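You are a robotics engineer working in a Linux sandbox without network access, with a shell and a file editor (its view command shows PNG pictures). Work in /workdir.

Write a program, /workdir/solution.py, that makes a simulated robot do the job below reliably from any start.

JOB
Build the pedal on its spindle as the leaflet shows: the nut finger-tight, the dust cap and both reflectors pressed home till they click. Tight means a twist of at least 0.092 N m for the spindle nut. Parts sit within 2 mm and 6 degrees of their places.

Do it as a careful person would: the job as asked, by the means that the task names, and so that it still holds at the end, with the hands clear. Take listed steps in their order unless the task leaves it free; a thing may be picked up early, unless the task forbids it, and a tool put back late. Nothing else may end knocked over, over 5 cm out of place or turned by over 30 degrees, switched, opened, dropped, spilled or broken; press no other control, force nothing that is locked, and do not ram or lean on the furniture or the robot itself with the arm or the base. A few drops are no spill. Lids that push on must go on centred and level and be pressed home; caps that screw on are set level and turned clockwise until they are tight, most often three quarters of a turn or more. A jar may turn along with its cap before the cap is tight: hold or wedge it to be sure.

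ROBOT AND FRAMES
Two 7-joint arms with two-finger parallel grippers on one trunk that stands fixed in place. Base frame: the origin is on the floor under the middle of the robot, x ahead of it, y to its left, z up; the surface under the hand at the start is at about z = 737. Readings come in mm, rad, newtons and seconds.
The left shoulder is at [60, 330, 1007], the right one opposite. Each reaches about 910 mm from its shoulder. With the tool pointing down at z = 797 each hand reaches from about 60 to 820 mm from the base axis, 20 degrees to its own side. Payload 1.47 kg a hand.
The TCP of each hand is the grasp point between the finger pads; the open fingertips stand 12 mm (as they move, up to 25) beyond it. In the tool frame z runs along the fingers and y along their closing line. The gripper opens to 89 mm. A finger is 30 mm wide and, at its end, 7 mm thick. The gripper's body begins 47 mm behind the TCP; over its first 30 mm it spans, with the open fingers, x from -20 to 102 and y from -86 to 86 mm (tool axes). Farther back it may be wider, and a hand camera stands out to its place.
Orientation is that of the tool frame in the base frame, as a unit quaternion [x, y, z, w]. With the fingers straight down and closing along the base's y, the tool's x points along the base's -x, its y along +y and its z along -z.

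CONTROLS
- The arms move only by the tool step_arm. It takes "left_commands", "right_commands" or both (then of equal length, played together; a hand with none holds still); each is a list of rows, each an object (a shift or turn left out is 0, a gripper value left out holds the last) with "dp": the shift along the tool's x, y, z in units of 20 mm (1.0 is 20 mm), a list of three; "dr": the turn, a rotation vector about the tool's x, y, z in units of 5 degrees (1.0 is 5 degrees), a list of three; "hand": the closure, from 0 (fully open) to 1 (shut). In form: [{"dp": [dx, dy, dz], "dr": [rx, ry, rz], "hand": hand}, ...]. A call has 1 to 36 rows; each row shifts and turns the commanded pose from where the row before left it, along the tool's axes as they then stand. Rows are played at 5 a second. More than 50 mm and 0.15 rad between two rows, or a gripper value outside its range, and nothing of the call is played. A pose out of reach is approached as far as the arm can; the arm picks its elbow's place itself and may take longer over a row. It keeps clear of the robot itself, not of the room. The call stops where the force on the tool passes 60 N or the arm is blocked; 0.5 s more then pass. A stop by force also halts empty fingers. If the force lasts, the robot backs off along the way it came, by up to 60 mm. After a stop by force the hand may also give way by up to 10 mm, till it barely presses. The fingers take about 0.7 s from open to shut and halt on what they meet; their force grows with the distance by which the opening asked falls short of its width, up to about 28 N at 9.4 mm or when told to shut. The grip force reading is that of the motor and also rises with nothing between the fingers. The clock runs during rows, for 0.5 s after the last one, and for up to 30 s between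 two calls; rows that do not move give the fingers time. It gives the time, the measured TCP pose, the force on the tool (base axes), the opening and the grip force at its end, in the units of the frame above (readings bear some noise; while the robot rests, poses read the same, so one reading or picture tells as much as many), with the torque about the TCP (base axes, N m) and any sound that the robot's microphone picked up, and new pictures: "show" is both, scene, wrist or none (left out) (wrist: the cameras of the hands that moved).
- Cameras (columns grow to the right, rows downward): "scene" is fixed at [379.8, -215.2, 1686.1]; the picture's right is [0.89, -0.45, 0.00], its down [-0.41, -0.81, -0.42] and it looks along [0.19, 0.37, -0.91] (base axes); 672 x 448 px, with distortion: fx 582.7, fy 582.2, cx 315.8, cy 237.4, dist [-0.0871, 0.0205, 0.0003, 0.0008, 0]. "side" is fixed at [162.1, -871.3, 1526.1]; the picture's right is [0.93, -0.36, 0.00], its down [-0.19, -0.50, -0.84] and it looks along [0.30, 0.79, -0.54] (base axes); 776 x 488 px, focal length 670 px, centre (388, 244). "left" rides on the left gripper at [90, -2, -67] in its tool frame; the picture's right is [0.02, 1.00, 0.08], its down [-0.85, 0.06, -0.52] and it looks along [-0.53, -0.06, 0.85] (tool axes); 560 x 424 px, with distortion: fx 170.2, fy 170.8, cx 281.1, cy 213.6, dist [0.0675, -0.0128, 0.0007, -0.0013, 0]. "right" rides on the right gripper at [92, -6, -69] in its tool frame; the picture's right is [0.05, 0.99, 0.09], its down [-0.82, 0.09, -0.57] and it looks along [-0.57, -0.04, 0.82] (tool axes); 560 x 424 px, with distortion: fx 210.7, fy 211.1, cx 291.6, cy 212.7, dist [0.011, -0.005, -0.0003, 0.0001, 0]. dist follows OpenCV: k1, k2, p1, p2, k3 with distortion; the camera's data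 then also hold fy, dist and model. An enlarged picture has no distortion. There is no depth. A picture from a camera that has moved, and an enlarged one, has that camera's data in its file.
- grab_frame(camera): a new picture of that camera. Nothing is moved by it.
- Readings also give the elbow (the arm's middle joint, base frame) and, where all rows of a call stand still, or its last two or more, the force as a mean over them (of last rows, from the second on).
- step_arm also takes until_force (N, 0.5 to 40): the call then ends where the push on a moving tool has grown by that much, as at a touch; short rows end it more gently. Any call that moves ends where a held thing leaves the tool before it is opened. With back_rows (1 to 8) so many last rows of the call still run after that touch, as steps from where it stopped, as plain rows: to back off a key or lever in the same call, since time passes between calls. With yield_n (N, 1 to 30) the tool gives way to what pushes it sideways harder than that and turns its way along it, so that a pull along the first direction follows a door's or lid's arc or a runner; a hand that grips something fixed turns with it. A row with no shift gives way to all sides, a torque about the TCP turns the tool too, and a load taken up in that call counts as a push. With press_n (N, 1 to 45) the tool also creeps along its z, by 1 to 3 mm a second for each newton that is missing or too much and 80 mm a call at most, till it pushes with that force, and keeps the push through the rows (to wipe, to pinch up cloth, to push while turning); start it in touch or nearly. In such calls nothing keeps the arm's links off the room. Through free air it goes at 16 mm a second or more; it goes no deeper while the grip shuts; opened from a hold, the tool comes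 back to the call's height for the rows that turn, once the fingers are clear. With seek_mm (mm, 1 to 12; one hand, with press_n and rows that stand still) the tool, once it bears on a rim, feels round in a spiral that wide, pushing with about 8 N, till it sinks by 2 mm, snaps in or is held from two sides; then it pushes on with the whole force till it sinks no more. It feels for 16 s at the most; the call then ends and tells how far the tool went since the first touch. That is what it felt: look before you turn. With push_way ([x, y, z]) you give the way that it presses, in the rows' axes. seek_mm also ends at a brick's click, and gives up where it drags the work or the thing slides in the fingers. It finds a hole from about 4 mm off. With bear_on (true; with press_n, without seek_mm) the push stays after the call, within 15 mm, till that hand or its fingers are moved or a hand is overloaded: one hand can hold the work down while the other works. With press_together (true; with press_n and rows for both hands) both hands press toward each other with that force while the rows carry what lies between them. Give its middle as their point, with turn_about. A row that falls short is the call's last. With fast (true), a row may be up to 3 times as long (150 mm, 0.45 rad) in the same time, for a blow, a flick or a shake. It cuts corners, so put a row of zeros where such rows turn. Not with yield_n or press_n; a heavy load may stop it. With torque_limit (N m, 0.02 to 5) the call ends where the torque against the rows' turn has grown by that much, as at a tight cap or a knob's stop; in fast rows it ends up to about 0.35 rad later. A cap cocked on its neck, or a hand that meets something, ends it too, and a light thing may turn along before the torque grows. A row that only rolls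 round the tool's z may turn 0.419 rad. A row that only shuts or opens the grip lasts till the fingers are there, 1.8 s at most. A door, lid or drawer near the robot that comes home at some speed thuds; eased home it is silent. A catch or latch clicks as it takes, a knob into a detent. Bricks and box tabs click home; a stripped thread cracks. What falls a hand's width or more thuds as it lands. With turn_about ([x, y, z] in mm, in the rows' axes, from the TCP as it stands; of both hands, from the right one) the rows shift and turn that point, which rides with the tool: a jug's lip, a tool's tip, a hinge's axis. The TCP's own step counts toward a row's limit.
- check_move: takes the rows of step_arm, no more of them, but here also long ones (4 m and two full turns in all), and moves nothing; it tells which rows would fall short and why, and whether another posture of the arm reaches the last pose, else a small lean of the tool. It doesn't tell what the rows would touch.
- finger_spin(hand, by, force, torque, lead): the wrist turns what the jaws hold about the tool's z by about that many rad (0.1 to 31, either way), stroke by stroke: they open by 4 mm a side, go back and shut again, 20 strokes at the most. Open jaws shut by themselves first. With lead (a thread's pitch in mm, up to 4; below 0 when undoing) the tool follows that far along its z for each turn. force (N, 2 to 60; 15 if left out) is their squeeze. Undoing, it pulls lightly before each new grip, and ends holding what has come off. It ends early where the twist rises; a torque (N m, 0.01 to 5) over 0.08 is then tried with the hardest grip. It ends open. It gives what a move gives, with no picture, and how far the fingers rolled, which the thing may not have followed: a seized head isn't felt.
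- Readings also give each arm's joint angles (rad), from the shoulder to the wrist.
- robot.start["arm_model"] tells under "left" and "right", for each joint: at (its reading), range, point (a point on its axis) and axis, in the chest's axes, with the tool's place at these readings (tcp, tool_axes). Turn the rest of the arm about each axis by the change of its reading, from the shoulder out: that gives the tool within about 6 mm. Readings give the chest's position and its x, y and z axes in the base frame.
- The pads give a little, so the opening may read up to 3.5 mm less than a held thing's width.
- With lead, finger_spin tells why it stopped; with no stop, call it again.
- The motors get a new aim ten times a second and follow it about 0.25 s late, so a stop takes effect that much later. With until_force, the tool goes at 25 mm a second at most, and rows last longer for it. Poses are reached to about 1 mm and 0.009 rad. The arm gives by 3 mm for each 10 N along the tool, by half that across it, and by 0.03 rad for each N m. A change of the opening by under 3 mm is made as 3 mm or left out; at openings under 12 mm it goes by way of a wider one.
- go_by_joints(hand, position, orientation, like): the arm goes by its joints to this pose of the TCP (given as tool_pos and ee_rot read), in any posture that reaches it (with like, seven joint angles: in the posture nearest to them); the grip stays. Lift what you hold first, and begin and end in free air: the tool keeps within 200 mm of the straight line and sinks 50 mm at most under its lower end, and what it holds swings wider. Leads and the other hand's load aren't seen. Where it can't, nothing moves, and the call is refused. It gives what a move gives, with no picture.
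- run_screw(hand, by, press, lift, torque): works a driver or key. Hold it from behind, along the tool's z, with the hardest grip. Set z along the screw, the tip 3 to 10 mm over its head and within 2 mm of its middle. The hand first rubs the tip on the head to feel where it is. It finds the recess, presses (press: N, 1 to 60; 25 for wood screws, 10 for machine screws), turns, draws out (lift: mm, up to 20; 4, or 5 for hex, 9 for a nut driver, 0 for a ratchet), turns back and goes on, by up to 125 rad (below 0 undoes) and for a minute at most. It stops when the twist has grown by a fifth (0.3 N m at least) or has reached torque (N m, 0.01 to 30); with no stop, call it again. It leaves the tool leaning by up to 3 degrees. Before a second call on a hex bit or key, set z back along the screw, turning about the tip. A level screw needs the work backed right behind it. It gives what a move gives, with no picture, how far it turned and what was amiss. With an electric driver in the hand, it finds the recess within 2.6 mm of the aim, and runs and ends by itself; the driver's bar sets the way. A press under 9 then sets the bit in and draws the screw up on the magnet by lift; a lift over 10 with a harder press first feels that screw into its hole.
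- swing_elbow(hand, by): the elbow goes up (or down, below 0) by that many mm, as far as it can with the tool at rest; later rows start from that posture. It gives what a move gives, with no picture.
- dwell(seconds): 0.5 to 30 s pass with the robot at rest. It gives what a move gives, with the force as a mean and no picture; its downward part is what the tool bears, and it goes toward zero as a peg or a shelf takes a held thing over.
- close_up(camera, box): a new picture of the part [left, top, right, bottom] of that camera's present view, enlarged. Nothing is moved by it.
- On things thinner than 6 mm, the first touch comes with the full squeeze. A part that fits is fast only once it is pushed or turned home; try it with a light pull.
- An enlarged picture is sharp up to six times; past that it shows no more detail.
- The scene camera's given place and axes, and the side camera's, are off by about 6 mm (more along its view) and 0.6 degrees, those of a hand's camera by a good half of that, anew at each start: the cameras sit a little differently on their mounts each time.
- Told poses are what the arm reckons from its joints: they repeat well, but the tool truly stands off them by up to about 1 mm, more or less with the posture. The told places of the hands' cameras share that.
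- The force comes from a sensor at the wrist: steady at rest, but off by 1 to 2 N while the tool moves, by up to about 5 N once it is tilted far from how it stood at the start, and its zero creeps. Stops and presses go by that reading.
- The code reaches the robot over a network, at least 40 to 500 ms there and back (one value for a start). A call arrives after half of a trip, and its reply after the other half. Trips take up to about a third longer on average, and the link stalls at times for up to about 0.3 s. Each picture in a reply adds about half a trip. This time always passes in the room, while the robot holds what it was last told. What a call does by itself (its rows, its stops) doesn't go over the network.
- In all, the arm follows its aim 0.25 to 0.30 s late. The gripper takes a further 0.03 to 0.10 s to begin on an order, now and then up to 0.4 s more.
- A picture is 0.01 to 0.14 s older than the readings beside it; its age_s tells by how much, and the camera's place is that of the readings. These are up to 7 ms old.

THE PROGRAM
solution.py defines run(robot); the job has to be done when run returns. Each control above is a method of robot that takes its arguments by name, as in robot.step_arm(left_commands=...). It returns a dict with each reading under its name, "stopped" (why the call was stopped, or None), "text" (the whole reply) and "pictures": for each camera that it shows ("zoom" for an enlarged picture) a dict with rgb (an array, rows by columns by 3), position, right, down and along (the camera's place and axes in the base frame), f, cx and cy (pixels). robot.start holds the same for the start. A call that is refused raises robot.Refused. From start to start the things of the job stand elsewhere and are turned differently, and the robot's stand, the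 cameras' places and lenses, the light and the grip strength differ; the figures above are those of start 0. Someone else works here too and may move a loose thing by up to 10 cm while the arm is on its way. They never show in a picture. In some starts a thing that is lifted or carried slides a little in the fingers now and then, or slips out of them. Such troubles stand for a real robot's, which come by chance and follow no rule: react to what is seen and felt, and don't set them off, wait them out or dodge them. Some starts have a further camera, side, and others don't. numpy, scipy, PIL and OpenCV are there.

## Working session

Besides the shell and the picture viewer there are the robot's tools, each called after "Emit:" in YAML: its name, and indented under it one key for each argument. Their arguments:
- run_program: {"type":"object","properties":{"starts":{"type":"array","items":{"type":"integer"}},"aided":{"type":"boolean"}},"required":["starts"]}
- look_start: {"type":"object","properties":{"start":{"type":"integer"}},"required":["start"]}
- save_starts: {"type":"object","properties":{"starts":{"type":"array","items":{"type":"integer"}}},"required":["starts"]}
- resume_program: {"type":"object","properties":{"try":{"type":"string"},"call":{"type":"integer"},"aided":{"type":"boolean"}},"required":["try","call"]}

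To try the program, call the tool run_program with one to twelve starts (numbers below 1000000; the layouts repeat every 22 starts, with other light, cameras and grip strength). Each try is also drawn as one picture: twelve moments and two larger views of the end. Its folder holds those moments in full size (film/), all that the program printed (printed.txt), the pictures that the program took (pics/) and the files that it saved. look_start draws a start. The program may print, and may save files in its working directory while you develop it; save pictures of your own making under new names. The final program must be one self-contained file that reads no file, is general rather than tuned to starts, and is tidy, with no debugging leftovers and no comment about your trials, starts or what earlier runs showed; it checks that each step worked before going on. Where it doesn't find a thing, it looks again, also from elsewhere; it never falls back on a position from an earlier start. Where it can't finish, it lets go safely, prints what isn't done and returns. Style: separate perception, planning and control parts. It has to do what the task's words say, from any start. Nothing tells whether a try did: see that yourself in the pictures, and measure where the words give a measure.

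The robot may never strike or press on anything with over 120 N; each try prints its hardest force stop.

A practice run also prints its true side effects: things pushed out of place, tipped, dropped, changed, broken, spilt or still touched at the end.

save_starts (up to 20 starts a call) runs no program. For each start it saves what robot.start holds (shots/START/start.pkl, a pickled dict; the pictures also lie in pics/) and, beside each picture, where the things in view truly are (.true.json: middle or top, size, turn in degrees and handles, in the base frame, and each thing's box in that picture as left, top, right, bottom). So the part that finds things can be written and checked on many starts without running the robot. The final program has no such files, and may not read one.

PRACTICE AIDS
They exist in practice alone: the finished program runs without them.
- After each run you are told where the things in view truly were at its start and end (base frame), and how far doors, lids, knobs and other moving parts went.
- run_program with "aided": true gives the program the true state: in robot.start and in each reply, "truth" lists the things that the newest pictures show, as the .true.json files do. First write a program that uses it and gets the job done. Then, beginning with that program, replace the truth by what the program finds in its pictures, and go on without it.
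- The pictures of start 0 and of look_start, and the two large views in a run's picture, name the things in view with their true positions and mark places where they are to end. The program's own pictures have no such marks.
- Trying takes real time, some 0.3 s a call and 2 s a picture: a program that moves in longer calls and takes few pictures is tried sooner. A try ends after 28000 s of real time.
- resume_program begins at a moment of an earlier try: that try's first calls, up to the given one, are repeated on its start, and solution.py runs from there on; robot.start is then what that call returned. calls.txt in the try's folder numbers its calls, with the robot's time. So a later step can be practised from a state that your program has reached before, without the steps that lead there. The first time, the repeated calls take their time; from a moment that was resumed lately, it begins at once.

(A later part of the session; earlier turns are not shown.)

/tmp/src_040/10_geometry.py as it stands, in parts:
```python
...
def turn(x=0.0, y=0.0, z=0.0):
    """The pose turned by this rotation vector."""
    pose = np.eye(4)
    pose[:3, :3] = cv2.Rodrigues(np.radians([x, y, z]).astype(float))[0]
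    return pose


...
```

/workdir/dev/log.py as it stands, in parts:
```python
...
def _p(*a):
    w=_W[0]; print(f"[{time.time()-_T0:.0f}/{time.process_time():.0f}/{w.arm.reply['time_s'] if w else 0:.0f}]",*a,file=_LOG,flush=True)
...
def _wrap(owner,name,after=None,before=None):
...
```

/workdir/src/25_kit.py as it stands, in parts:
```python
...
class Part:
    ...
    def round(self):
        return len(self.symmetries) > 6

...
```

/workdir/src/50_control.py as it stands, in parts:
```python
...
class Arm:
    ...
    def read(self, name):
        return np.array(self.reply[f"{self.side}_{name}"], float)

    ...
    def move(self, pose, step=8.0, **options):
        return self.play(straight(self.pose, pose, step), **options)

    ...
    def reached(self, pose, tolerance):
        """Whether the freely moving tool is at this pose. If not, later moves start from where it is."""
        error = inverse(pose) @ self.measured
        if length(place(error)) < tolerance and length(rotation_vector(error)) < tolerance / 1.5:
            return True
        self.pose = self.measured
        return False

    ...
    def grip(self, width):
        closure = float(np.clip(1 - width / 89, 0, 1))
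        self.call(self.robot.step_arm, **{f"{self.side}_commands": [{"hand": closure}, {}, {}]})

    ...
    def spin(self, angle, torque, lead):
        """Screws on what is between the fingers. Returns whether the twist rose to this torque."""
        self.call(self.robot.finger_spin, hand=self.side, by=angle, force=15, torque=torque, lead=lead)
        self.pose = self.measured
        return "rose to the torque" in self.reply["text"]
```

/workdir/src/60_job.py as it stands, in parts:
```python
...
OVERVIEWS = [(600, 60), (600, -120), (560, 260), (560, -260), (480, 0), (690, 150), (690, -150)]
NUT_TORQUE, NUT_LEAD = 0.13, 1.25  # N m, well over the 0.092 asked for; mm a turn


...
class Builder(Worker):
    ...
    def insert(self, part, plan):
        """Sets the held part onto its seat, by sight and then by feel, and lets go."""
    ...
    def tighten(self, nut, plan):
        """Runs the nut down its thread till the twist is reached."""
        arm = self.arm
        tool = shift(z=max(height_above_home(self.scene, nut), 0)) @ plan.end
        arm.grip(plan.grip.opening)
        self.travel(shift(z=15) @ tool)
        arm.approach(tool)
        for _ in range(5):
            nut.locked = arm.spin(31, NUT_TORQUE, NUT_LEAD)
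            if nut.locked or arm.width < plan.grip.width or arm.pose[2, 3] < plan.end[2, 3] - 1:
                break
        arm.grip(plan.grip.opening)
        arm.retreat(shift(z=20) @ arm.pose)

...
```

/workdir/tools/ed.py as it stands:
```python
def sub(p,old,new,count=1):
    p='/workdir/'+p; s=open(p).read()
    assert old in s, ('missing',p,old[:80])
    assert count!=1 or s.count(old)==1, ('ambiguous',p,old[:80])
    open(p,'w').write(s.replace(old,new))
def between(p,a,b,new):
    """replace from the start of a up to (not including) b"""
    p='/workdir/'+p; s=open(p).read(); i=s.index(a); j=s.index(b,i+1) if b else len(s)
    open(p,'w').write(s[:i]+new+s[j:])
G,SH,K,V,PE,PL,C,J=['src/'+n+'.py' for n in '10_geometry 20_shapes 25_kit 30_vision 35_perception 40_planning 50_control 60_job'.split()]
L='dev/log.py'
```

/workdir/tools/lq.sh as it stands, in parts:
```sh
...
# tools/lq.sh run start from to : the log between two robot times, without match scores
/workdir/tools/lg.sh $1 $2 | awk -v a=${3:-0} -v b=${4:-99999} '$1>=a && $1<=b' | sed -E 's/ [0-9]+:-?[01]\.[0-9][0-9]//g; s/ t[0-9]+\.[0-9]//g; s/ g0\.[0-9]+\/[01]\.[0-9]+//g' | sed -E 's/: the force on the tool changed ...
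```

```bash
cd /workdir && cat src/40_planning.py | sed -n 1,340p
```

```text
# ---------------------------------------------------------------------------------------------
# Planning: reach, clearance and routes
# ---------------------------------------------------------------------------------------------

DOWN = turn(y=180)
EYE = np.array([90.0, 0.0, -67.0])  # about where a hand's camera sits in the tool frame
STANDOFF = 30.0  # how far the open hand backs off along its fingers
PUSH_GAP = 4.0  # how far above a part a push begins
LANE = -170, 390  # how far to its own side a wrist may be, between the parked arm and a wall
# Room kept (sideways, underneath) round the fingers, the hand, and the middle line of the arm.
TIGHT = (1.4, 0.6), (8, 5), (62, 58)
ROOMY = (6, 0.6), (20, 18), (85, 80)
TRAVEL = (14, 14), (20, 18), (85, 80)


def carried(tools, points):
    """These points of the tool frame for each of many tool poses."""
    tools = np.float32(tools)
    return np.float32(points) @ tools[:, :3, :3].transpose(0, 2, 1) + tools[:, None, :3, 3]


def posture(shoulder, tools):
    """Where the forearm ends for these tool poses, and how far the last joint is off its middle."""
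    x, y, z, tcp = np.moveaxis(tools[..., :3, :], -1, 0)
    behind = tcp - 247 * z
    inward = unit((shoulder - behind) * [1, 1, 0])
    inward = inward - (z - UP) * (dot(z, inward) / np.maximum(1 - z[..., 2], 1e-6))[..., None]
    return behind + 76 * inward, np.degrees(np.arctan2(-dot(inward, y), -dot(inward, x)))


def effort(shoulder, tools, rise):
    """How awkward these tool poses are, if the hand is also to rise from them; infinite where out of reach."""
    wrist, twist = posture(shoulder, tools)
    stretch = np.maximum(length(wrist - shoulder), length(wrist + rise * UP - shoulder))
    under, roll, drop = np.degrees(np.arcsin(np.clip(-np.moveaxis(tools[..., 2, :3], -1, 0), -1, 1)))
    cost = (((90 - drop) / 35) ** 2 + (np.maximum(under, 0) / 25) ** 2 + (roll / 6) ** 2 + (twist / 100) ** 2
            + (np.maximum(stretch - 610, 0) / 25) ** 2 + (np.maximum(400 - stretch, 0) / 60) ** 2)
    if shoulder[1] > 0:  # a hand that leans while it reaches across swings its elbow toward the wall
        cost += ((90 - drop) / 30) ** 2 * np.clip((130 - tools[..., 1, 3]) / 80, 0, 3)
    possible = (stretch < 644) & (drop > 24) & (abs(twist) < 150) & (abs(roll) < 14)
    outward = np.sign(shoulder[1]) * np.array([wrist[..., 1], (tools @ [0, 0, -160, 1])[..., 1]])
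    return np.where(possible & (outward.min(0) > LANE[0]) & (outward.max(0) < LANE[1]), cost, np.inf)


class Room:
    """The scene as maps of heights. A hand that is above them all can also rise straight up."""

    def __init__(self, scene, without=None):
        self.table = scene.table
        self.points = np.vstack([apply(pose, shape.cloud) for shape, pose in scene.things(without and without.shape)])
        self.corner, self.reliefs = self.points[:, :2].min(0) - 120, {}

    def heights(self, points, margin):
        """The height of the tallest thing within the margin of each point."""
        cell = max(1.0, margin / 6)
        if margin not in self.reliefs:
            cells = ((self.points[:, :2] - self.corner) / cell).astype(int)
            relief = np.full(cells.max(0) + int(120 / cell), self.table, np.float32)
            np.maximum.at(relief, tuple(cells.T), np.float32(self.points[:, 2]))
            ticks = np.arange(-6, 7) * cell
            self.reliefs[margin] = cv2.dilate(relief, np.uint8(np.hypot(ticks, ticks[:, None]) < margin + 0.1))
        relief = self.reliefs[margin]
        cells = ((points[..., :2] - np.float32(self.corner)) / np.float32(cell)).astype(np.int32)
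        return relief[cells[..., 0].clip(0, len(relief) - 1), cells[..., 1].clip(0, relief.shape[1] - 1)]

    def lift(self, shoulder, tools, opening, margins, load=()):
        """How far each tool pose must rise for the arm, the hand and the points of its load to be clear."""
        jaws, hand = hand_points(round(opening))
        wrist = posture(shoulder, tools)[0]
        forearm = wrist[:, None] + unit(shoulder - wrist)[:, None] * np.arange(0, 201, 40)[:, None]
        arm = np.hstack([carried(tools, np.outer([-150, -180, -215, -247], UP)), forearm])
        groups = carried(tools, np.vstack([jaws, *load])), carried(tools, hand), arm
        return np.max([(self.heights(points, side) - points[..., 2]).max(1) + under
                       for points, (side, under) in zip(groups, margins)], axis=0)

    def crowding(self, shoulder, tools, opening):
        """The cost of working this close to other things; infinite where the hand would touch them."""
        costs, free = np.full(len(tools), np.inf), np.arange(len(tools))
        for back in (0, STANDOFF):
            free = free[self.lift(shoulder, tools[free] @ shift(z=-back), opening, TIGHT) <= 0]
        sight = carried(tools[free], np.linspace(UP * 20, EYE, 20)[4:])
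        costs[free] = (0.12 * self.lift(shoulder, tools[free], opening, ROOMY).clip(0, 20)
                       + (self.heights(sight, 6) > sight[..., 2] + 15).mean(1))
        return costs

    def free_spots(self, part):
        """A few places for the part on the bare table, well apart from everything and from each other."""
        spots = np.array([(x, y, self.table) for x in range(420, 701, 20) for y in range(-340, 341, 20)])
        spots = spots[self.heights(spots, min(part.shape.radius + 45, 100)) < self.table + 1]
        chosen = []
        for spot in sorted(spots, key=lambda spot: length(spot[:2] - [500, 0])):
            if all(length(spot - other) > 150 for other in chosen):
                chosen.append(spot)
        return chosen[:4]


def sweep(shoulder, start, end, twist=0.0, step=30.0):
    """Poses on the straight line from start to end, turning the way round that the last joint allows.

    Twist is about how far that joint is off its middle at the start.
    """
    ends = []
    for pose, hint in ((start, twist), (end, 0.0)):
        lean = turn_onto(-UP, pose[:3, 2])
        natural = heading(apply(pose, -247 * UP) - shoulder) + hint
        facing = natural + wrapped(heading(pose[:3, 0] @ lean[:3, :3]) - natural)
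        ends.append(np.array([*place(pose), *rotation_vector(lean), facing]))
    change = ends[1] - ends[0]
    count = int(max(length(change[:3]), 3.8 * (length(change[3:6]) + abs(change[6]))) / step) + 1
    return [nudge(values) @ turn(z=values[6] + 180) @ DOWN for values in np.linspace(*ends, count + 1)]


def route(room, shoulder, start, end, opening, load, twist):
    """The corners of a way to the end: straight if that is clear, else up, across and down."""
    tools = np.array(sweep(shoulder, start, end, twist, 8))
    lift = room.lift(shoulder, tools, opening, TRAVEL, load)
    if length((place(end) - place(start))[:2]) > 110:  # far enough to meet something that has been moved
        lowest = carried(tools, np.vstack([*hand_points(round(opening)), *load]))[..., 2].min(1)
        lift = np.maximum(lift, room.table + 110 - lowest)
    if lift.max() <= 0:
        return [end]
    height = (tools[:, 2, 3] + lift).max() + 2
    return [shift(z=max(height - pose[2, 3], 3)) @ pose for pose in (start, end) if pose[2, 3] < height] + [end]


def viewpoints(room, shoulder, tool, opening, load):
    """Two poses above this one and side by side, from which its camera sees what the fingers are to meet."""
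    sideways = unit(tool[:3, 1] * [1, 1, 0])
    options = []
    for back, middle, half in itertools.product((30, 0, 60), (0, -30, 30, -60, 60), (40, 28)):
        offsets = back * np.cross(sideways, UP) + np.outer(middle + np.linspace(-half, half, 9), sideways)
        tools = np.array([shift(*offset) @ tool for offset in offsets])
        rise = max(30, room.lift(shoulder, tools, opening, TRAVEL, load).max() + 1)
        pair = shift(z=rise) @ tools[[0, -1]]
        stretch = length(posture(shoulder, pair)[0] - shoulder).max()
        options.append((half - rise - abs(back - 30) - 1.5 * abs(middle) - 20 * max(stretch - 640, 0), pair))
    return best_of(options)[1]


def overview(x, y, table):
    """The pose from which a hand's camera looks down on the table round this place."""
    return shift(x, y, table + 420) @ turn(z=180) @ DOWN @ turn(y=25) @ shift(*-EYE)


def parking(shoulder):
    side = np.sign(shoulder[1])
    return shift(*shoulder + [430, 35 * side, 110]) @ turn(z=180) @ DOWN @ turn(y=10)


# ---------------------------------------------------------------------------------------------
# Planning: grips, pushes and detours
# ---------------------------------------------------------------------------------------------

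LEANS = sorted({sign * lean for sign in (-1, 1) for lean in (0, 5, 10, *np.arange(15, 60, 7.5), *range(60, 181, 15))})


@dataclass(eq=False)
class Grip:
    frame: np.ndarray  # the tool's pose in the part's frame
    width: float
    opening: float
    cost: float
    misses: int = 0  # how often the part, so held, has failed to go onto its seat


@dataclass(eq=False)
class Plan:
    cost: float
    side: str
    grip: Grip
    end: np.ndarray  # the tool's pose where it lets go, or where it touches
    height: float = None  # of the part above its home there; None if it is only put down for a new grip


def finger_frame(height, spin, lean, across, back, width):
    """The tool's pose that puts the point at this height on a part's axis so far across and back on the fingers."""
    return shift(z=height) @ turn(z=spin) @ DOWN @ turn(y=lean) @ shift(-across, 0, back - fingertip(width))


@functools.cache
def grips_round(shape, *holds):
    """All the ways in which the hand can close round the shape, each with a cost for a poor hold."""
    grips = []
    for hold in holds:
        opening, middle = max(hold.width + 2 * hold.gap, 13), np.mean(hold.heights)
        jaws = np.vstack([hand_points(round(width + 1))[0] for width in (opening, hold.width)])
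        hand = hand_shapes(round(opening))
        along, aside = np.meshgrid(np.linspace(*hold.heights, 15) - middle, np.linspace(-1, 1, 5) * hold.flat)
        for spin, lean, across, back in itertools.product(hold.headings, LEANS, (0, -7, 7, -13, 13),
                                                          (1.2, 2.7, 4.5, 7.5, 12)):
            on_pad = complex(back, across) + (along + 1j * aside).ravel() * np.exp(1j * np.radians(lean))
            beyond = np.column_stack([abs(on_pad.imag) - 12.06, 3.84 - on_pad.real])
            inset = 2.5 - length(np.maximum(beyond, 0)) - np.minimum(beyond.max(1), 0)  # from the pad's rim
            if (inset > 0).mean() < (0.2 if hold.flat else 0.35):
                continue
            frame = finger_frame(middle, spin, lean, across, back, hold.width)
            frame = frame if hold.frame is None else hold.frame @ frame
            local = apply(inverse(frame), shape.points[::5])
            if not (shape.contains(apply(frame, jaws)).any()
                    or any(((local > piece.low - 4) & (local < piece.high + 4)).all(1).any() for piece in hand)):
                grips.append(Grip(frame, hold.width, opening, hold.cost + 3 * np.exp(-inset.clip(0) / 4).mean()))
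    return grips


def grips_on(part):
    return grips_round(part.shape, *part.holds)


def pushes_on(part):
    """The ways of setting the fingers' ends or corners just above the part's top."""
    grips = []
    for lean in np.radians([lean for lean in LEANS if abs(lean) < 55]):
        frame = finger_frame(part.shape.high[2] + PUSH_GAP, 0, np.degrees(lean),
                             -12 * np.sign(lean) - 4 * np.sin(lean), 4 - 4 * np.cos(lean), part.seat.opening)
        skid = 1.3 * frame[0, 2]  # leaning fingers slide forward under load
        grips.append(Grip(shift(x=-skid) @ frame, 0, part.seat.opening + 5, 0.5 * bool(lean)))
    return grips


def aim(scene, part, held, tool, height):
    """The tool's pose, close to this one, that holds the part upright at this height above its home."""
    home = scene.home(part) @ shift(z=height)
    held = max((held @ s for s in part.symmetries), key=lambda h: np.trace((inverse(home) @ tool @ h)[:3, :3]))
    if not part.keyed:
        home = placed(turn_onto((tool @ held)[:3, 2], UP) @ tool @ held, place(home))
    return home @ inverse(held)


class Planner:
    def __init__(self, scene, shoulders):
        self.scene, self.shoulders, self.failures = scene, shoulders, []

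    def avoid(self, side, tool):
        """Makes later plans prefer other poses to this one."""
        self.failures.append((side, tool))

    def rate(self, room, side, grips, poses, rise):
        """For each grip: its lowest cost on a part in any of these poses, and which pose that is."""
        if not grips:
            return np.zeros(0), np.zeros(0, int)
        shoulder, openings = self.shoulders[side], np.array([grip.opening for grip in grips])
        tools = np.array(poses) @ np.array([grip.frame for grip in grips])[:, None]
        costs = effort(shoulder, tools, rise)
        for failed in (tool for hand, tool in self.failures if hand == side):
            alike = dot(tools[..., :3, :3], failed[:3, :3]).sum(-1) > 2.8
            costs += 2.0 * (alike & (length(tools[..., :3, 3] - place(failed)) < 40))
        for opening in set(openings):
            chosen = np.isfinite(costs) & (openings == opening)[:, None]
            costs[chosen] += np.concatenate([room.crowding(shoulder, batch, opening)
                                             for batch in np.array_split(tools[chosen], chosen.sum() // 500 + 1)])
        return costs.min(1), costs.argmin(1)

    def pickings(self, room, side, part, grips, pose):
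        """The grips by which this hand can take the part from a pose, with the cost of that added."""
        costs, which = self.rate(room, side, grips, [pose @ s for s in part.symmetries], 110)
        return [replace(grip, frame=part.symmetries[k] @ grip.frame, cost=grip.cost + cost)
                for grip, cost, k in zip(grips, costs, which) if np.isfinite(cost)]

    def mountings(self, room, side, part, grips):
        """The plans that take the part, held by one of these grips, onto its seat."""
        plans, turns = [], part.symmetries if part.keyed else spins(15)
        for rank, height in enumerate(part.seat.release):
            poses = [self.scene.home(part) @ shift(z=height) @ spin for spin in turns]
            costs, which = self.rate(room, side, grips, poses, part.seat.mouth - height + 20)
            if part.seat.on_body:  # the body is as wide as the part, and may be in the way of the shut fingers
                shut = [replace(grip, opening=grip.width) for grip in grips]
                costs[np.isinf(self.rate(room, side, shut, poses, 0)[0])] = np.inf
            plans += [Plan(grip.cost + cost + 5 * rank, side, grip, poses[k] @ grip.frame, height)
                      for grip, cost, k in zip(grips, costs, which) if np.isfinite(cost)]
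        return plans

    def detours(self, room, part, starts):
        """The plans that put the part down where a new grip gets further with it."""
        endings = {side: [replace(plan.grip, cost=plan.cost)
                          for plan in self.mountings(room, side, part, grips_on(part))] for side in self.shoulders}
        rests = [rest @ flip for rest in part.rests[::3] for flip in part.flips]
        plans = []
        for spot, rest in itertools.product(room.free_spots(part), rests):
            pose = part.resting(rest, spot)
            onward = min([grip.cost for side in endings
                          for grip in self.pickings(room, side, part, endings[side], pose)] + [25 + tilt(rest) / 12])
            for side, grips in starts.items():
                poses = [pose @ s for s in part.symmetries]
                costs, which = self.rate(room, side, grips, poses, 110)
                plans += [Plan(grip.cost + cost + onward + 4, side, grip, poses[k] @ grip.frame)
                          for grip, cost, k in zip(grips, costs, which) if np.isfinite(cost)]
        return plans

    def transfer(self, part, side, held=None, change=0.0):
        """The best way to get the part to its seat or nearer to it, or None.

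        Side is the hand now in use, held its grip on the part, and change the cost of using the other.
        """
        room = Room(self.scene, part)
        starts = {side: [held]} if held else {
            hand: self.pickings(room, hand, part, grips_on(part), part.pose) for hand in self.shoulders}
        plans = [plan for hand, grips in starts.items() for plan in self.mountings(room, hand, part, grips)]
        if held and held.misses > 1:
            plans = self.detours(room, part, starts) or plans
        elif all(plan.cost > 14 for plan in plans):
            plans += self.detours(room, part, starts)
        return cheapest(plans, side, change)

    def touch(self, part, side, grips, poses):
        """The best way to bring a hand to a mounted part by one of these grips, or None."""
        room, plans = Room(self.scene, part), []
        for hand in self.shoulders:
            costs, which = self.rate(room, hand, grips, poses, part.seat.mouth + 10)
            plans += [Plan(grip.cost + cost, hand, grip, poses[k] @ grip.frame)
                      for grip, cost, k in zip(grips, costs, which) if np.isfinite(cost)]
        return cheapest(plans, side, 2.5)

    def push(self, part, side):
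        turns = [turn(z=a + b) for a in (0, 180) for b in (0, -20, 20, -40, 40)] if part.keyed else spins(15)
        return self.touch(part, side, pushes_on(part), [self.scene.home(part) @ spin for spin in turns])

    def tighten(self, nut, side):
        width = nut.holds[0].width
        grip = Grip(finger_frame(2.0, 0, 0, 0, 0, width), width, width + 9, 0)
        pose = placed(upright(nut.pose, np.zeros(3)), place(self.scene.home(nut)))
        return self.touch(nut, side, [grip], [pose @ s for s in nut.symmetries])

    def swivel(self, body, side, angle):
        """How to take the mounted body by its collar, so as to turn it by this angle."""
        poses = [body.pose @ turn(z=angle / 2) @ s for s in body.symmetries]
        plan = self.touch(body, side, grips_round(body.shape, body.holds[0]), poses)
        return plan and replace(plan, end=about(place(body.pose), turn(z=-angle / 2)) @ plan.end)


def cheapest(plans, side, change):
    """The best plan, or None. Change is the cost of using the other hand."""
    return min(plans, key=lambda plan: plan.cost + change * (plan.side != side), default=None)
```

```bash
cd /workdir && cat dev/_probe.py; cat dev/_state.py | head -60; ls runs | tail -20; cat runs/046_start165/printed.txt | tail -60; cat tools/build.sh; cat dev/log.py
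```

```text
def run(robot):
    side = "left" if robot.start["left_tool_pos"][2] < robot.start["right_tool_pos"][2] else "right"
    arm = Arm(robot, side)
    def show(n):
        ex=[l[:150] for l in arm.reply['text'].split('\n') if l and not l.startswith(('left','right','chest','time_s','stops so far','hardest press'))]
        r = robot.grab_frame(camera="scene"); r2 = robot.grab_frame(camera=side)
        T={t['name']:t for t in r.get('truth',[])+r2.get('truth',[])}
        print(n, arm.reply['time_s'], round(heading(arm.measured[:3,0]),1), arm.measured[2,3], arm.width, arm.read('torque'), ex, [t['yaw'] for k,t in T.items() if 'block' in k or 'nut' in k])
    show(0)
    arm.spin(31, 0.05, 1.25); show(1)
    print(arm.reply['stopped'], arm.twist)
    start, zero = arm.pose, arm.read("torque")[2]
    arm.grip(0); show('shut')
    for angle in np.arange(1.5, 24, 1.5):
        arm.play([start @ turn(z=angle)]); show(angle)
    arm.grip(22); show('open')

def _restore(robot):
    b=Builder(robot); A=lambda p:None if p is None else np.array(p)
    b.scene=sc=Scene(A([[0.9952446726669311, 0.09740657846415306, 0.0, 639.9492411910687], [-0.09740657846415306, 0.9952446726669311, 0.0, 17.677663814411332], [0.0, 0.0, 1.0, 749.6887041557998], [0.0, 0.0, 0.0, 1.0]]),0.9236723570750587); sc.leaflet=A([[0.9991307326505495, -0.04168667740629117, 0.0, 863.0514653945966], [0.04168667740629117, 0.9991307326505495, 0.0, 16.04119432168146], [0.0, 0.0, 1.0, 738.5636634121815], [0.0, 0.0, 0.0, 1.0]]); sc.board=A([[0.9952089252055653, 0.09777113680009825, 0.0, 638.8293145068105], [-0.09777113680009825, 0.9952089252055653, 0.0, 16.694685909177732], [0.0, 0.0, 1.0, 749.6887041557998], [0.0, 0.0, 0.0, 1.0]])
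    for i,(p,(pose,m)) in enumerate(zip(sc.parts,[([[0.9929177252052255, 0.09064833086245466, -0.07679369534322619, 640.2015219911734], [-0.08616829558891452, 0.9944857071997784, 0.059776279325463276, 17.90692958189108], [0.08178885234503995, -0.052735745434622436, 0.9952534980319706, 786.2826967655855], [0.0, 0.0, 0.0, 1.0]], True), ([[0.995549130191525, 0.09404680186690334, 0.006093310024577116, 640.3188237359677], [-0.0940511988149809, 0.9955672652941584, 0.0004384857194448873, 18.002814113044288], [-0.006025061818198985, -0.0010096171891608252, 0.9999813394742766, 790.0884873243012], [0.0, 0.0, 0.0, 1.0]], True), ([[-0.971697346484135, 0.23622926752561982, 0.0, 640.9608623486602], [-0.23622926752561982, -0.971697346484135, 0.0, 13.752207832291223], [0.0, 0.0, 1.0, 795.3306444218579], [0.0, 0.0, 0.0, 1.0]], True), ([[0.9962686337314457, -0.08630648469870118, 3.611832481575324e-18, 666.2539704043746], [0.0863064846987012, 0.9962686337314459, 1.2441128311820245e-18, 149.80751013880297], [1.0076446432723757e-17, 1.936425455623741e-17, 0.9999999999290844, 757.1053979848786], [0.0, 0.0, 0.0, 1.0]], False), ([[0.7591896877418166, -0.6508694322803165, 7.872349868265666e-19, 571.9283410426963], [0.6508694322803167, 0.7591896877418166, 2.4113010715983777e-18, 47.7597882025009], [5.204834875521722e-17, 4.5285025233759184e-17, 0.9999999999252094, 749.6887041557998], [0.0, 0.0, 0.0, 1.0]], False), ([[0.9999993866852489, 0.0011074491577764206, -6.922386550945962e-19, 826.3438785697215], [-0.0011074491577763679, 0.9999993866852489, 6.648651653455687e-20, -180.1105098391767], [-1.1343095844371271e-17, -2.4889320889057206e-17, 0.9999999999072555, 738.5636634121815], [0.0, 0.0, 0.0, 1.0]], False), ([[-0.05022054884597124, -0.9987381519968577, 2.9257627443297044e-17, 742.6728890154668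], [0.9987381519968579, -0.05022054884597123, 9.976495528345315e-18, -112.88261006776817], [-3.7480269565591144e-17, 7.309462439850521e-17, 0.9999999998902442, 749.6887041557998], [0.0, 0.0, 0.0, 1.0]], False), ([[0.20351188964916406, -0.9790724747296201, 1.577824780507968e-17, 716.4704936539522], [0.9790724747296201, 0.2035118896491641, -2.597071887539919e-18, -109.86982908071136], [7.285475296003957e-17, 8.204468942009176e-18, 1.000000000000878, 749.6887041557998], [0.0, 0.0, 0.0, 1.0]], False)])):
        p.pose=A(pose); p.mounted=m; p.seated=p.locked=i<2
    for side,m in {'left': [[0.04387240629854528, -0.825222391358641, -0.5631014267128127, 85.52924564034106], [0.998094605208517, 0.06068319785846495, -0.01116729830479518, -0.8971168180977713], [0.04338629990369365, -0.5615385599387637, 0.8263123348242302, -63.94004060710836], [0.0, 0.0, 0.0, 1.0]], 'right': [[0.07057371034422433, -0.856413434377547, -0.5114444063884521, 86.84041128198737], [0.9967334583915204, 0.08072693710323746, 0.002361048271274218, 0.40257676795001274], [0.039265306967587586, -0.5099403798913326, 0.8593131237361363, -67.19562596172136], [0.0, 0.0, 0.0, 1.0]]}.items(): b.cameras[side].mount=A(m); b.cameras[side].calibrated=True
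    b.planner=Planner(sc,{side:arm.shoulder for side,arm in b.arms.items()}); b.arm=b.arms['right']
    return b
def run(robot):
    b=_restore(_Spy(robot))
    try:
        for p in b.scene.parts[2:4]: b.fit(p); print(p.name,'fitted')
    except Setback as e: print('stopped',e)
    b.withdraw()
041_start164
041_start166
041_start167
041_start176
042_start151
043_start151
044_start148
044_start150
044_start151
044_start156
044_start157
044_start159
044_start160
044_start161
044_start162
044_start165
044_start173
044_start185
045_start165
046_start165
0 876.1 155.0 908.4 19.8 [-0.02  0.08  0.01] ['fingers rolled: 19.199', 'strokes: 7'] [35.0, -109.0]
1 939.7 -36.8 906.3 19.8 [0.05 0.06 0.  ] ['fingers rolled: 13.491', 'strokes: 7', 'stopped: the twist at the wrist rose to the torque asked for'] [-37.0, -109.0]
the twist at the wrist rose to the torque asked for -5.385803274229739
shut 941.6 -36.8 906.3 12.8 [0.03 0.02 0.  ] [] [-37.0, -109.0]
1.5 942.9 -38.3 906.3 12.8 [0.04 0.01 0.1 ] [] [-38.0, -109.0]
3.0 944.2 -39.6 906.2 12.8 [0.02 0.05 0.09] [] [-40.0, -109.0]
4.5 945.5 -41.4 906.2 12.8 [0.04 0.09 0.1 ] [] [-42.0, -109.0]
6.0 946.8 -42.8 906.3 12.8 [0.03 0.04 0.11] [] [-43.0, -109.0]
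7.5 948.3 -44.2 906.2 12.8 [0.05 0.02 0.11] [] [-44.0, -109.0]
9.0 949.6 -45.6 906.2 12.8 [ 0.08 -0.04  0.1 ] [] [-46.0, -109.0]
10.5 950.9 -47.0 906.2 12.8 [ 0.06 -0.03  0.1 ] [] [-47.0, -109.0]
12.0 952.1 -48.7 906.2 12.8 [0.04 0.05 0.22] [] [-48.0, -109.0]
13.5 953.4 -50.1 906.2 12.8 [0.04 0.01 0.26] [] [-49.0, -109.0]
15.0 954.7 -51.6 906.2 12.8 [0.08 0.08 0.25] [] [-50.0, -111.0]
16.5 956.0 -53.0 906.2 12.8 [0.04 0.06 0.24] [] [-51.0, -112.0]
18.0 957.3 -54.7 906.2 12.8 [0.05 0.22 0.23] [] [-52.0, -113.0]
19.5 958.5 -56.0 906.2 13.1 [0.13 0.17 0.2 ] [] [-53.0, -114.0]
21.0 959.8 -57.6 906.2 13.1 [0.05 0.26 0.23] [] [-54.0, -115.0]
22.5 961.1 -59.1 906.2 13.1 [0.02 0.27 0.25] [] [-55.0, -116.0]
open 963.0 -59.6 906.2 22.1 [0.04 0.08 0.01] [] [-55.0, -116.0]
#!/bin/sh
# usage: tools/build.sh [extra dev files...]
cd /workdir && cat src/*.py "$@" > solution.py && python3 -m py_compile solution.py && wc -l solution.py

# ---- dev logging (not part of the final program) ----
import time, pickle, sys
from PIL import Image
np.set_printoptions(precision=2, suppress=True, linewidth=220)
_T0=time.time(); _W=[None]; _N=[0]; _LOG=open('log.txt','w')
def _p(*a):
    w=_W[0]; print(f"[{time.time()-_T0:.0f}/{time.process_time():.0f}/{w.arm.reply['time_s'] if w else 0:.0f}]",*a,file=_LOG,flush=True)
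def _pose(P): return 'None' if P is None else f"{place(P)} yaw {heading(P[:3,0]):.1f} tilt {tilt(P):.1f}"
def _tool(P): return f"{place(P).round(0)} face {heading(np.cross(UP,P[:3,1])*-1):.0f} lean {np.degrees(np.arcsin(P[2,0])):.0f} roll {np.degrees(np.arcsin(P[2,1])):.0f}"
def _wrap(owner,name,after=None,before=None):
    f=owner[name] if isinstance(owner,dict) else getattr(owner,name)
    def g(*a,**k):
        if before: before(*a,**k)
        r=f(*a,**k)
        if after: after(r,*a,**k)
        return r
    if isinstance(owner,dict): owner[name]=g
    else: setattr(owner,name,g)
_G=globals(); _SC=[]; _LAST={}
_wrap(Worker,'__init__',lambda r,s,robot:_W.__setitem__(0,s))
def _look(v,s,points):
    _N[0]+=1; v.n=_N[0]
    pickle.dump(dict(jpg=cv2.imencode('.png',v.rgb.astype(np.uint8))[1],f=v.focal,c=v.centre,pose=v.pose,tool=s.arm.pose,width=s.arm.width,side=s.arm.side,
      held=s.part and (s.part.name,s.grip.frame),
      scene=s.scene and dict(block=s.scene.block,board=s.scene.board,scale=s.scene.scale,leaflet=s.scene.leaflet,parts=[(p.pose,p.mounted) for p in s.scene.parts])),open(f'v{v.n:03d}.pkl','wb'))
_wrap(Worker,'look',_look)
def _mark(v,shape,pose,sc):
    w=_W[0]; name=next((p.name for p in w.scene.parts if p.shape is shape),'block') if w.scene else 'block0'
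    _LAST.setdefault(v.n,{})[name]=(pose,sc); pickle.dump(_LAST,open('fits.pkl','wb'))
_wrap(_G,'match',lambda r,v,shape,*a,**k:(_SC.append(f'v{v.n}:{r[0]:.2f}'),_mark(v,shape,r[1],r[0])))
_wrap(_G,'measure',lambda r,vs,shape,*a,**k:(_SC.append(f'={r[0]:.2f} t{tilt(r[1]):.1f}'),[_mark(v,shape,r[1],r[0]) for v in vs]))
def _sc():
    s=' '.join(_SC); _SC.clear(); return s
def _truth(name):
    w=_W[0]; key={'seal':'pedal seal','red bearing':'red sealed','green bearing':'green sealed','body':'pedal body','nut':'spindle nut','first reflector':'reflector','second reflector':'reflector'}.get(name,name)
    return [(t['centre'],t['yaw'],t['tilt']) for t in _TR[0] if key in t['name']] or ''
_TR=[[]]
_wrap(_G,'camera_error',lambda r,s:_p('calib',round(r[0],2),place(r[1]@s[0][0].pose)-s[0][0].eye,rotation_vector(r[1])))
_wrap(_G,'sight_block',lambda r,*a:_p('sight_block',a[1],_sc()))
_wrap(_G,'size_block',lambda r,*a:_p('size_block',_pose(r[0]),round(r[1],4),_truth('block')))
_wrap(_G,'track_board',lambda r,v,sc:_p('track',_pose(sc.board),_pose(sc.block),_sc()))
_wrap(_G,'find_leaflet',lambda r,v,sc:_p('leaflet',f'v{v.n}',_pose(r)))
_wrap(_G,'recognise',lambda r,v,sc,part,pt:_p('recognise',part.name,pt,'->',round(r[0],2),_pose(r[1]),_sc(),_truth(part.name)))
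_wrap(_G,'measure_loose',lambda r,v,sc,part:_p('loose',part.name,r,part.middle,_pose(part.pose),'table',round(sc.table,1),_sc(),_truth(part.name)))
_wrap(_G,'measure_fixture',lambda r,v,sc:_p('fixture',r,_pose(sc.block),('body '+_pose(inverse(sc.block@sc.body.seat.home)@sc.body.pose)) if sc.body.mounted else '',_sc()))
_wrap(_G,'measure_mounted',lambda r,v,sc,part:_p('mounted',part.name,r,_pose(inverse(sc.home(part))@part.pose),'high',round(heading(-part.pose[:3,2])),_sc(),_truth(part.name)))
_wrap(_G,'measure_held',lambda r,v,tool,part,e,*a:_p('held',*(('None',) if r is None else ('d(tool)',place(r)-place(e),'rot',rotation_vector(r@inverse(e)))),_sc()))
def _plan(kind):
    return lambda r,s,part,*a,**k:_p(kind,part.name,None if r is None else f"{r.side} cost {r.cost:.1f} w {r.grip.width:.0f} "+(f"pick {_tool(part.pose@r.grip.frame)} " if kind=='transfer' and len(a)<2 else '')+f"end {_tool(r.end)} h {r.height} foot {place(inverse(r.grip.frame))}")
for _k in('transfer','touch'): _wrap(Planner,_k,_plan(_k))
_PR=[None]
def _note(r,s,control,**k):
    reply=s.reply
    ex=[l[:200] for l in reply['text'].split('\n') if l and not l.startswith(('left_','right_','chest','time_s','left joints','right joints','stops so far','hardest press'))]
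    if _PR[0] is not None:
        F=s.force-_PR[0][1]; _PR[0][2].append((f"{_PR[0][0]-s.measured[2,3]:.1f}:{F[2]:.0f}({F[0]:.0f},{F[1]:.0f})"+(lambda d:f">{d:.1f}" if abs(d)>=1.5 else "")(dot(place(s.measured)-place(_PR[0][3]),np.cross(UP,_PR[0][3][:3,1])))).replace('-0,','0,').replace('-0)','0)').replace('(0,0)','').replace(':-0',':0')+(str(ex) if ex else ''))
    elif ex and not _SW[0]: _p('   reply',s.side,ex,_tool(s.measured),'w',s.width,'F',s.force)
_wrap(Arm,'call',_note)
_SW=[0]; _EL=[0]
_wrap(Arm,'raise_elbow',lambda r,s:_SW.__setitem__(0,0),lambda s:_SW.__setitem__(0,1))
def _elb(r,s,c,**k):
    e=s.reply['left_elbow'][1]
    if e>410 and abs(e-_EL[-1])>12: _p('ELBOW',s.reply['left_elbow'],np.degrees(s.reply['left_joint angles']).round(0),_tool(s.pose),list(k)[-1]); _EL.append(e)
    _EL[0]=max(_EL[0],e)
_EL.append(0); _wrap(Arm,'call',_elb)
_wrap(Arm,'unwind',lambda r,s,p:_p('UNWIND',s.side,s.joints.round(0)))
_wrap(_G,'gauge',lambda r,v,sc,p:_SC.append(f'g{sc.gauged[-1]:.3f}/{sc.scale:.3f}'))
def _pb(s,*a,**k): _PR[0]=(s.pose[2,3],s.force,[],s.pose)
def _pa(name):
    def f(r,s,*a,**k):
        L=_PR[0][2]; _PR[0]=None
        L=[x for i,x in enumerate(L) if not x.endswith(':0') or i==len(L)-1]
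        _p(name,np.round(a[:3],1) if name=='press' else '',r if not isinstance(r,float) else round(r,1),' '.join(L),'w',s.width)
    return f
for _k in('press','work_free','is_held_down'): _wrap(Arm,_k,_pa(_k),_pb)
_wrap(Arm,'can_play',lambda r,s,p:r or _p('cannot play',_CM[0]))
_wrap(Arm,'reached',lambda r,s,p,t:r or _p('not reached',place(s.measured)-place(p),rotation_vector(inverse(p)@s.measured)))
_wrap(Setback,'__init__',lambda r,s,*a:_p('SETBACK',*a))
_CM=['']
class _Spy:
    def __init__(s,r): s.r=r
    def __getattr__(s,n):
        f=getattr(s.r,n)
        if n in('start','Refused'): return f
        def g(**k):
            r=f(**k)
            if 'truth' in r and n in('close_up','grab_frame'): _TR[0]=r['truth']
            if n=='check_move': _CM[0]=r['text'][:250]
            return r
        return g
_run=run
def run(robot):
    try: _run(_Spy(robot))
    finally: print('real',round(time.time()-_T0),'cpu',round(time.process_time()),'views',_N[0],'elbow',_EL[0])
```

```bash
cd /workdir && python3 - <<'EOF'
import sys
sys.path.insert(0,'/workdir/tools')
from ed import *
sub(C,'''        return "rose to the torque" in self.reply["text"]
''','''        return "rose to the torque" in self.reply["text"]

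    def wrench(self, torque):
        """Grips the nut between the open fingers and turns it on slowly. Returns whether it took this torque."""
        self.move(self.pose @ turn(z=-60 * (self.twist < 0)))  # back by one flat, to give the wrist room
        opening, zero, tight = self.width, self.read("torque")[2], False
        self.grip(0)
        for _ in range(40):
            going = self.move(self.pose @ turn(z=1.5))
            tight = self.read("torque")[2] - zero > torque
            if tight or not going:
                break
        self.grip(opening)
        return tight
''')
sub(J,'''NUT_TORQUE, NUT_LEAD = 0.13, 1.25  # N m, well over the 0.092 asked for; mm a turn
''','''NUT_LEAD = 1.25  # mm a turn
NUT_SNUG, NUT_TIGHT = 0.05, 0.145  # N m; tight is well over the 0.092 asked for
''')
sub(J,'''        """Runs the nut down its thread till the twist is reached."""''','''        """Runs the nut down its thread, and does the last of it slowly so that the block doesn't turn along."""''')
sub(J,'''        for _ in range(5):
            nut.locked = arm.spin(31, NUT_TORQUE, NUT_LEAD)
''','''        for _ in range(6):
            nut.locked = arm.spin(31, NUT_SNUG, NUT_LEAD) and arm.wrench(NUT_TIGHT)
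''')
EOF
cat >> dev/log.py <<'EOF'
_TQ=[None]
_wrap(Arm,'call',lambda r,s,c,**k:_TQ[0] is not None and _TQ[0].append(s.read('torque')[2]))
def _wa(r,s,*a):
    _p('wrench',r,'twist',round(s.twist),' '.join(f'{t:.2f}' for t in _TQ[0])); _TQ[0]=None
_wrap(Arm,'wrench',_wa,lambda s,*a:_TQ.__setitem__(0,[]))
EOF
tools/build.sh dev/log.py; grep -h -B3 -A3 "rose to" runs/044_start1[45]*/log.txt | cut -c1-220 | head -50
```

```text
2318 solution.py
[1223/111/1042] touch nut right cost 0.0 w 13 end [621. -49. 901.] face -144 lean -0 roll 0 h None foot [ 0.    0.   26.89]
[1304/111/1114]    reply right ['fingers rolled: 18.85', 'strokes: 7'] [622. -49. 905.] face 36 lean 0 roll -0 w 22.7 F [0.2 0.1 0.5]
[1387/111/1182]    reply right ['fingers rolled: 18.85', 'strokes: 7'] [621. -50. 901.] face 35 lean 0 roll 0 w 22.0 F [0.2 0.  0. ]
[1425/111/1214]    reply right ['fingers rolled: 4.032', 'strokes: 4', 'stopped: the twist at the wrist rose to the torque asked for'] [622. -49. 900.] face -142 lean 1 roll -1 w 20.5 F [0.1 0.2 0.6]
[1434/114/1223] fixture True [621.61 -49.08 753.59] yaw 8.1 tilt 0.0 body [-0.  0.  0.] yaw 90.1 tilt 0.0 v78:0.72 v79:0.75 =0.77 t0.0 v78:0.75 v79:0.75 =0.73 t0.7 g0.976/0.978
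[1436/115/1223] mounted nut True [0.4  0.07 0.12] yaw 33.8 tilt 0.1 high -26 v78:0.74 v79:0.81 =0.75 t0.1 
[1439/116/1223] transfer dust cap right cost 1.1 w 32 pick [528.  13. 780.] face -154 lean 5 roll 0 end [620. -50. 896.] face -157 lean 5 roll 0 h 0.9782025833098938 foot [-0.79  0.   26.02]
--
[922/114/699] touch nut left cost 0.1 w 12 end [639.  88. 892.] face 128 lean -0 roll 0 h None foot [ 0.    0.   26.87]
[1012/115/770]    reply left ['fingers rolled: 18.151', 'strokes: 7'] [638.  88. 896.] face -13 lean -0 roll 0 w 19.5 F [ 0.6 -0.1 -0.1]
[1101/115/839]    reply left ['fingers rolled: 18.85', 'strokes: 7'] [638.  89. 892.] face -13 lean 0 roll -1 w 19.5 F [ 0.1 -0.5  0.1]
[1160/115/883]    reply left ['fingers rolled: 7.732', 'strokes: 5', 'stopped: the twist at the wrist rose to the torque asked for'] [638.  88. 890.] face 132 lean -0 roll 0 w 19.5 F [ 0.4  0.  -0.1]
[1171/121/891] fixture True [638.25  88.05 746.94] yaw -23.1 tilt 0.0 body [0. 0. 0.] yaw 92.0 tilt 0.0 v84:0.13 v85:0.26 =0.20 t0.1 v84:0.78 v85:0.60 =0.64 t0.1 v84:0.39 v85:0.28 =0.35 t0.2 v84:0.71 v85:0.71 =0.72 t0.1 
[1172/122/891] mounted nut True [-0.34 -0.06  0.54] yaw 36.9 tilt 0.2 high -179 v84:0.67 v85:0.69 =0.62 t0.2 
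[1173/123/891] transfer dust cap left cost 1.1 w 31 pick [ 579. -146.  761.] face 140 lean 5 roll 0 end [637.  89. 886.] face 159 lean 5 roll 0 h 0.9558824482847471 foot [-0.77 -0.   25.85]
--
[870/93/712] touch nut right cost 0.1 w 12 end [640.  17. 890.] face -155 lean -0 roll 0 h None foot [ 0.    0.   26.86]
[958/93/781]    reply right ['fingers rolled: 18.675', 'strokes: 7'] [640.  17. 896.] face 35 lean 0 roll 0 w 19.4 F [ 0.6 -0.1 -0.3]
[1049/93/848]    reply right ['fingers rolled: 18.675', 'strokes: 7'] [640.  17. 894.] face 44 lean -0 roll 0 w 19.4 F [ 0.4 -0.1  0.3]
[1079/93/870]    reply right ['fingers rolled: 1.501', 'strokes: 3', 'stopped: the twist at the wrist rose to the torque asked for'] [640.  17. 893.] face 173 lean 1 roll -0 w 19.8 F [0.4 0.  0. ]
[1089/96/879] fixture True [639.97  16.93 749.47] yaw -5.6 tilt 0.0 body [0. 0. 0.] yaw -89.5 tilt 0.0 v73:0.69 v74:0.79 =0.69 t0.1 v73:0.73 v74:0.74 =0.73 t0.3 g0.930/0.927
[1090/97/879] mounted nut True [-0.    0.03  0.26] yaw 5.7 tilt 0.3 high 66 v73:0.76 v74:0.80 =0.76 t0.3 
[1090/97/879] transfer dust cap right cost 2.6 w 30 pick [ 826. -181.  768.] face -165 lean 22 roll -0 end [639.  16. 889.] face -155 lean 22 roll 0 h 0.9270695331946752 foot [-10.28  -0.    28.02]
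--
[1045/102/819] touch nut left cost 0.7 w 13 end [662.   2. 897.] face 179 lean -0 roll 0 h None foot [ 0.    0.   26.89]
[1142/102/890]    reply left ['fingers rolled: 19.199', 'strokes: 7'] [661.   2. 903.] face -21 lean -0 roll -1 w 19.9 F [-0.3 -0.2  0.5]
[1235/102/957]    reply left ['fingers rolled: 18.85', 'strokes: 7'] [662.   2. 899.] face -21 lean 1 roll -1 w 21.1 F [-0.1  0.1  0.1]
[1280/102/990]    reply left ['fingers rolled: 4.782', 'strokes: 4', 'stopped: the twist at the wrist rose to the torque asked for'] [662.   3. 898.] face 104 lean 1 roll 1 w 21.1 F [-0.2 -0.2 -0.3]
[1290/105/1001] fixture True [661.8    2.34 749.67] yaw -9.6 tilt 0.0 body [0. 0. 0.] yaw -89.9 tilt 0.0 v71:0.81 v72:0.72 =0.71 t0.2 v71:0.75 v72:0.71 =0.74 t0.3 g0.978/0.978
[1290/106/1001] mounted nut True [-0.06  0.07  0.43] yaw 53.2 tilt 0.2 high 170 v71:0.80 v72:0.75 =0.74 t0.2 
[1292/108/1001] transfer dust cap left cost 1.1 w 32 pick [514. 159. 764.] face 155 lean 5 roll 0 end [661.   3. 892.] face 141 lean 5 roll 0 h 0.977868630827637 foot [-0.79 -0.   26.02]
--
[1868/143/1377] not reached [-0.17 -0.93  0.86] [-0.31  0.1   0.24]
[1955/143/1440]    reply right ['fingers rolled: 19.199', 'strokes: 7'] [624. -68. 894.] face 33 lean -0 roll 0 w 19.6 F [ 1.5 -0.3 -0.6]
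[2045/143/1507]    reply right ['fingers rolled: 18.85', 'strokes: 7'] [623. -67. 892.] face 32 lean -1 roll -0 w 19.6 F [ 1.8 -0.4 -0.6]
[2102/143/1550]    reply right ['fingers rolled: 7.156', 'strokes: 5', 'stopped: the twist at the wrist rose to the torque asked for'] [623. -68. 891.] face -156 lean 1 roll 0 w 19.6 F [ 1.7 -0.5 -0.5]
[2113/148/1558] fixture True [623.77 -66.98 749.16] yaw -3.6 tilt 0.0 body [0. 0. 0.] yaw 90.8 tilt 0.0 v92:0.62 v93:0.64 =0.72 t0.1 v92:0.41 v93:0.48 =0.46 t0.2 v92:0.76 v93:0.80 =0.77 t0.3 g0.930/0.929
[2113/149/1558] mounted nut True [-0.11  0.01  0.32] yaw 30.6 tilt 0.8 high 50 v92:0.77 v93:0.77 =0.75 t0.8 
[2114/150/1558] transfer dust cap right cost 3.9 w 30 pick [727. -50. 776.] face -120 lean 15 roll -0 end [626. -66. 886.] face -153 lean 15 roll 0 h 0.9288950345207699 foot [-9.22  0.   25.39]
--
[958/114/786] mounted nut True [-0.17  0.08  6.34] yaw 0.6 tilt 0.4 high 31 v72:0.71 v73:0.60 =0.61 t0.4 
[959/114/786] touch nut left cost 0.1 w 12 end [622.  66. 901.] face 122 lean -0 roll 0 h None foot [ 0.    0.   26.85]
[1052/114/859]    reply left ['fingers rolled: 17.977', 'strokes: 7'] [621.  66. 904.] face -8 lean -0 roll -0 w 19.1 F [ 0.1 -0.1 -0.1]
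[1142/114/922]    reply left ['fingers rolled: 14.539', 'strokes: 7', 'stopped: the twist at the wrist rose to the torque asked for'] [620.  67. 902.] face 93 lean 1 roll -1 w 19.4 F [-0.2 -0.1 -0.3]
[1153/118/932] fixture True [621.08  65.7  760.54] yaw 1.2 tilt 0.0 body [-0. -0.  0.] yaw 90.1 tilt 0.0 v74:0.63 v75:0.65 =0.41 t0.3 v74:0.63 v75:0.65 =0.41 t0.3 v74:0.74 v75:0.77 =0.73 t0.2 g0.919/0.925
[1154/119/932] mounted nut True [-0.21  0.01  0.42] yaw 37.5 tilt 1.0 high 34 v74:0.69 v75:0.74 =0.65 t1.0 
[1155/120/932] transfer dust cap right cost 1.1 w 30 pick [ 638. -151.  776.] face -160 lean 5 roll -0 end [626.  69. 896.] face -149 lean 5 roll 0 h 0.9247052350185028 foot [-7.75 -0.   25.62]
```

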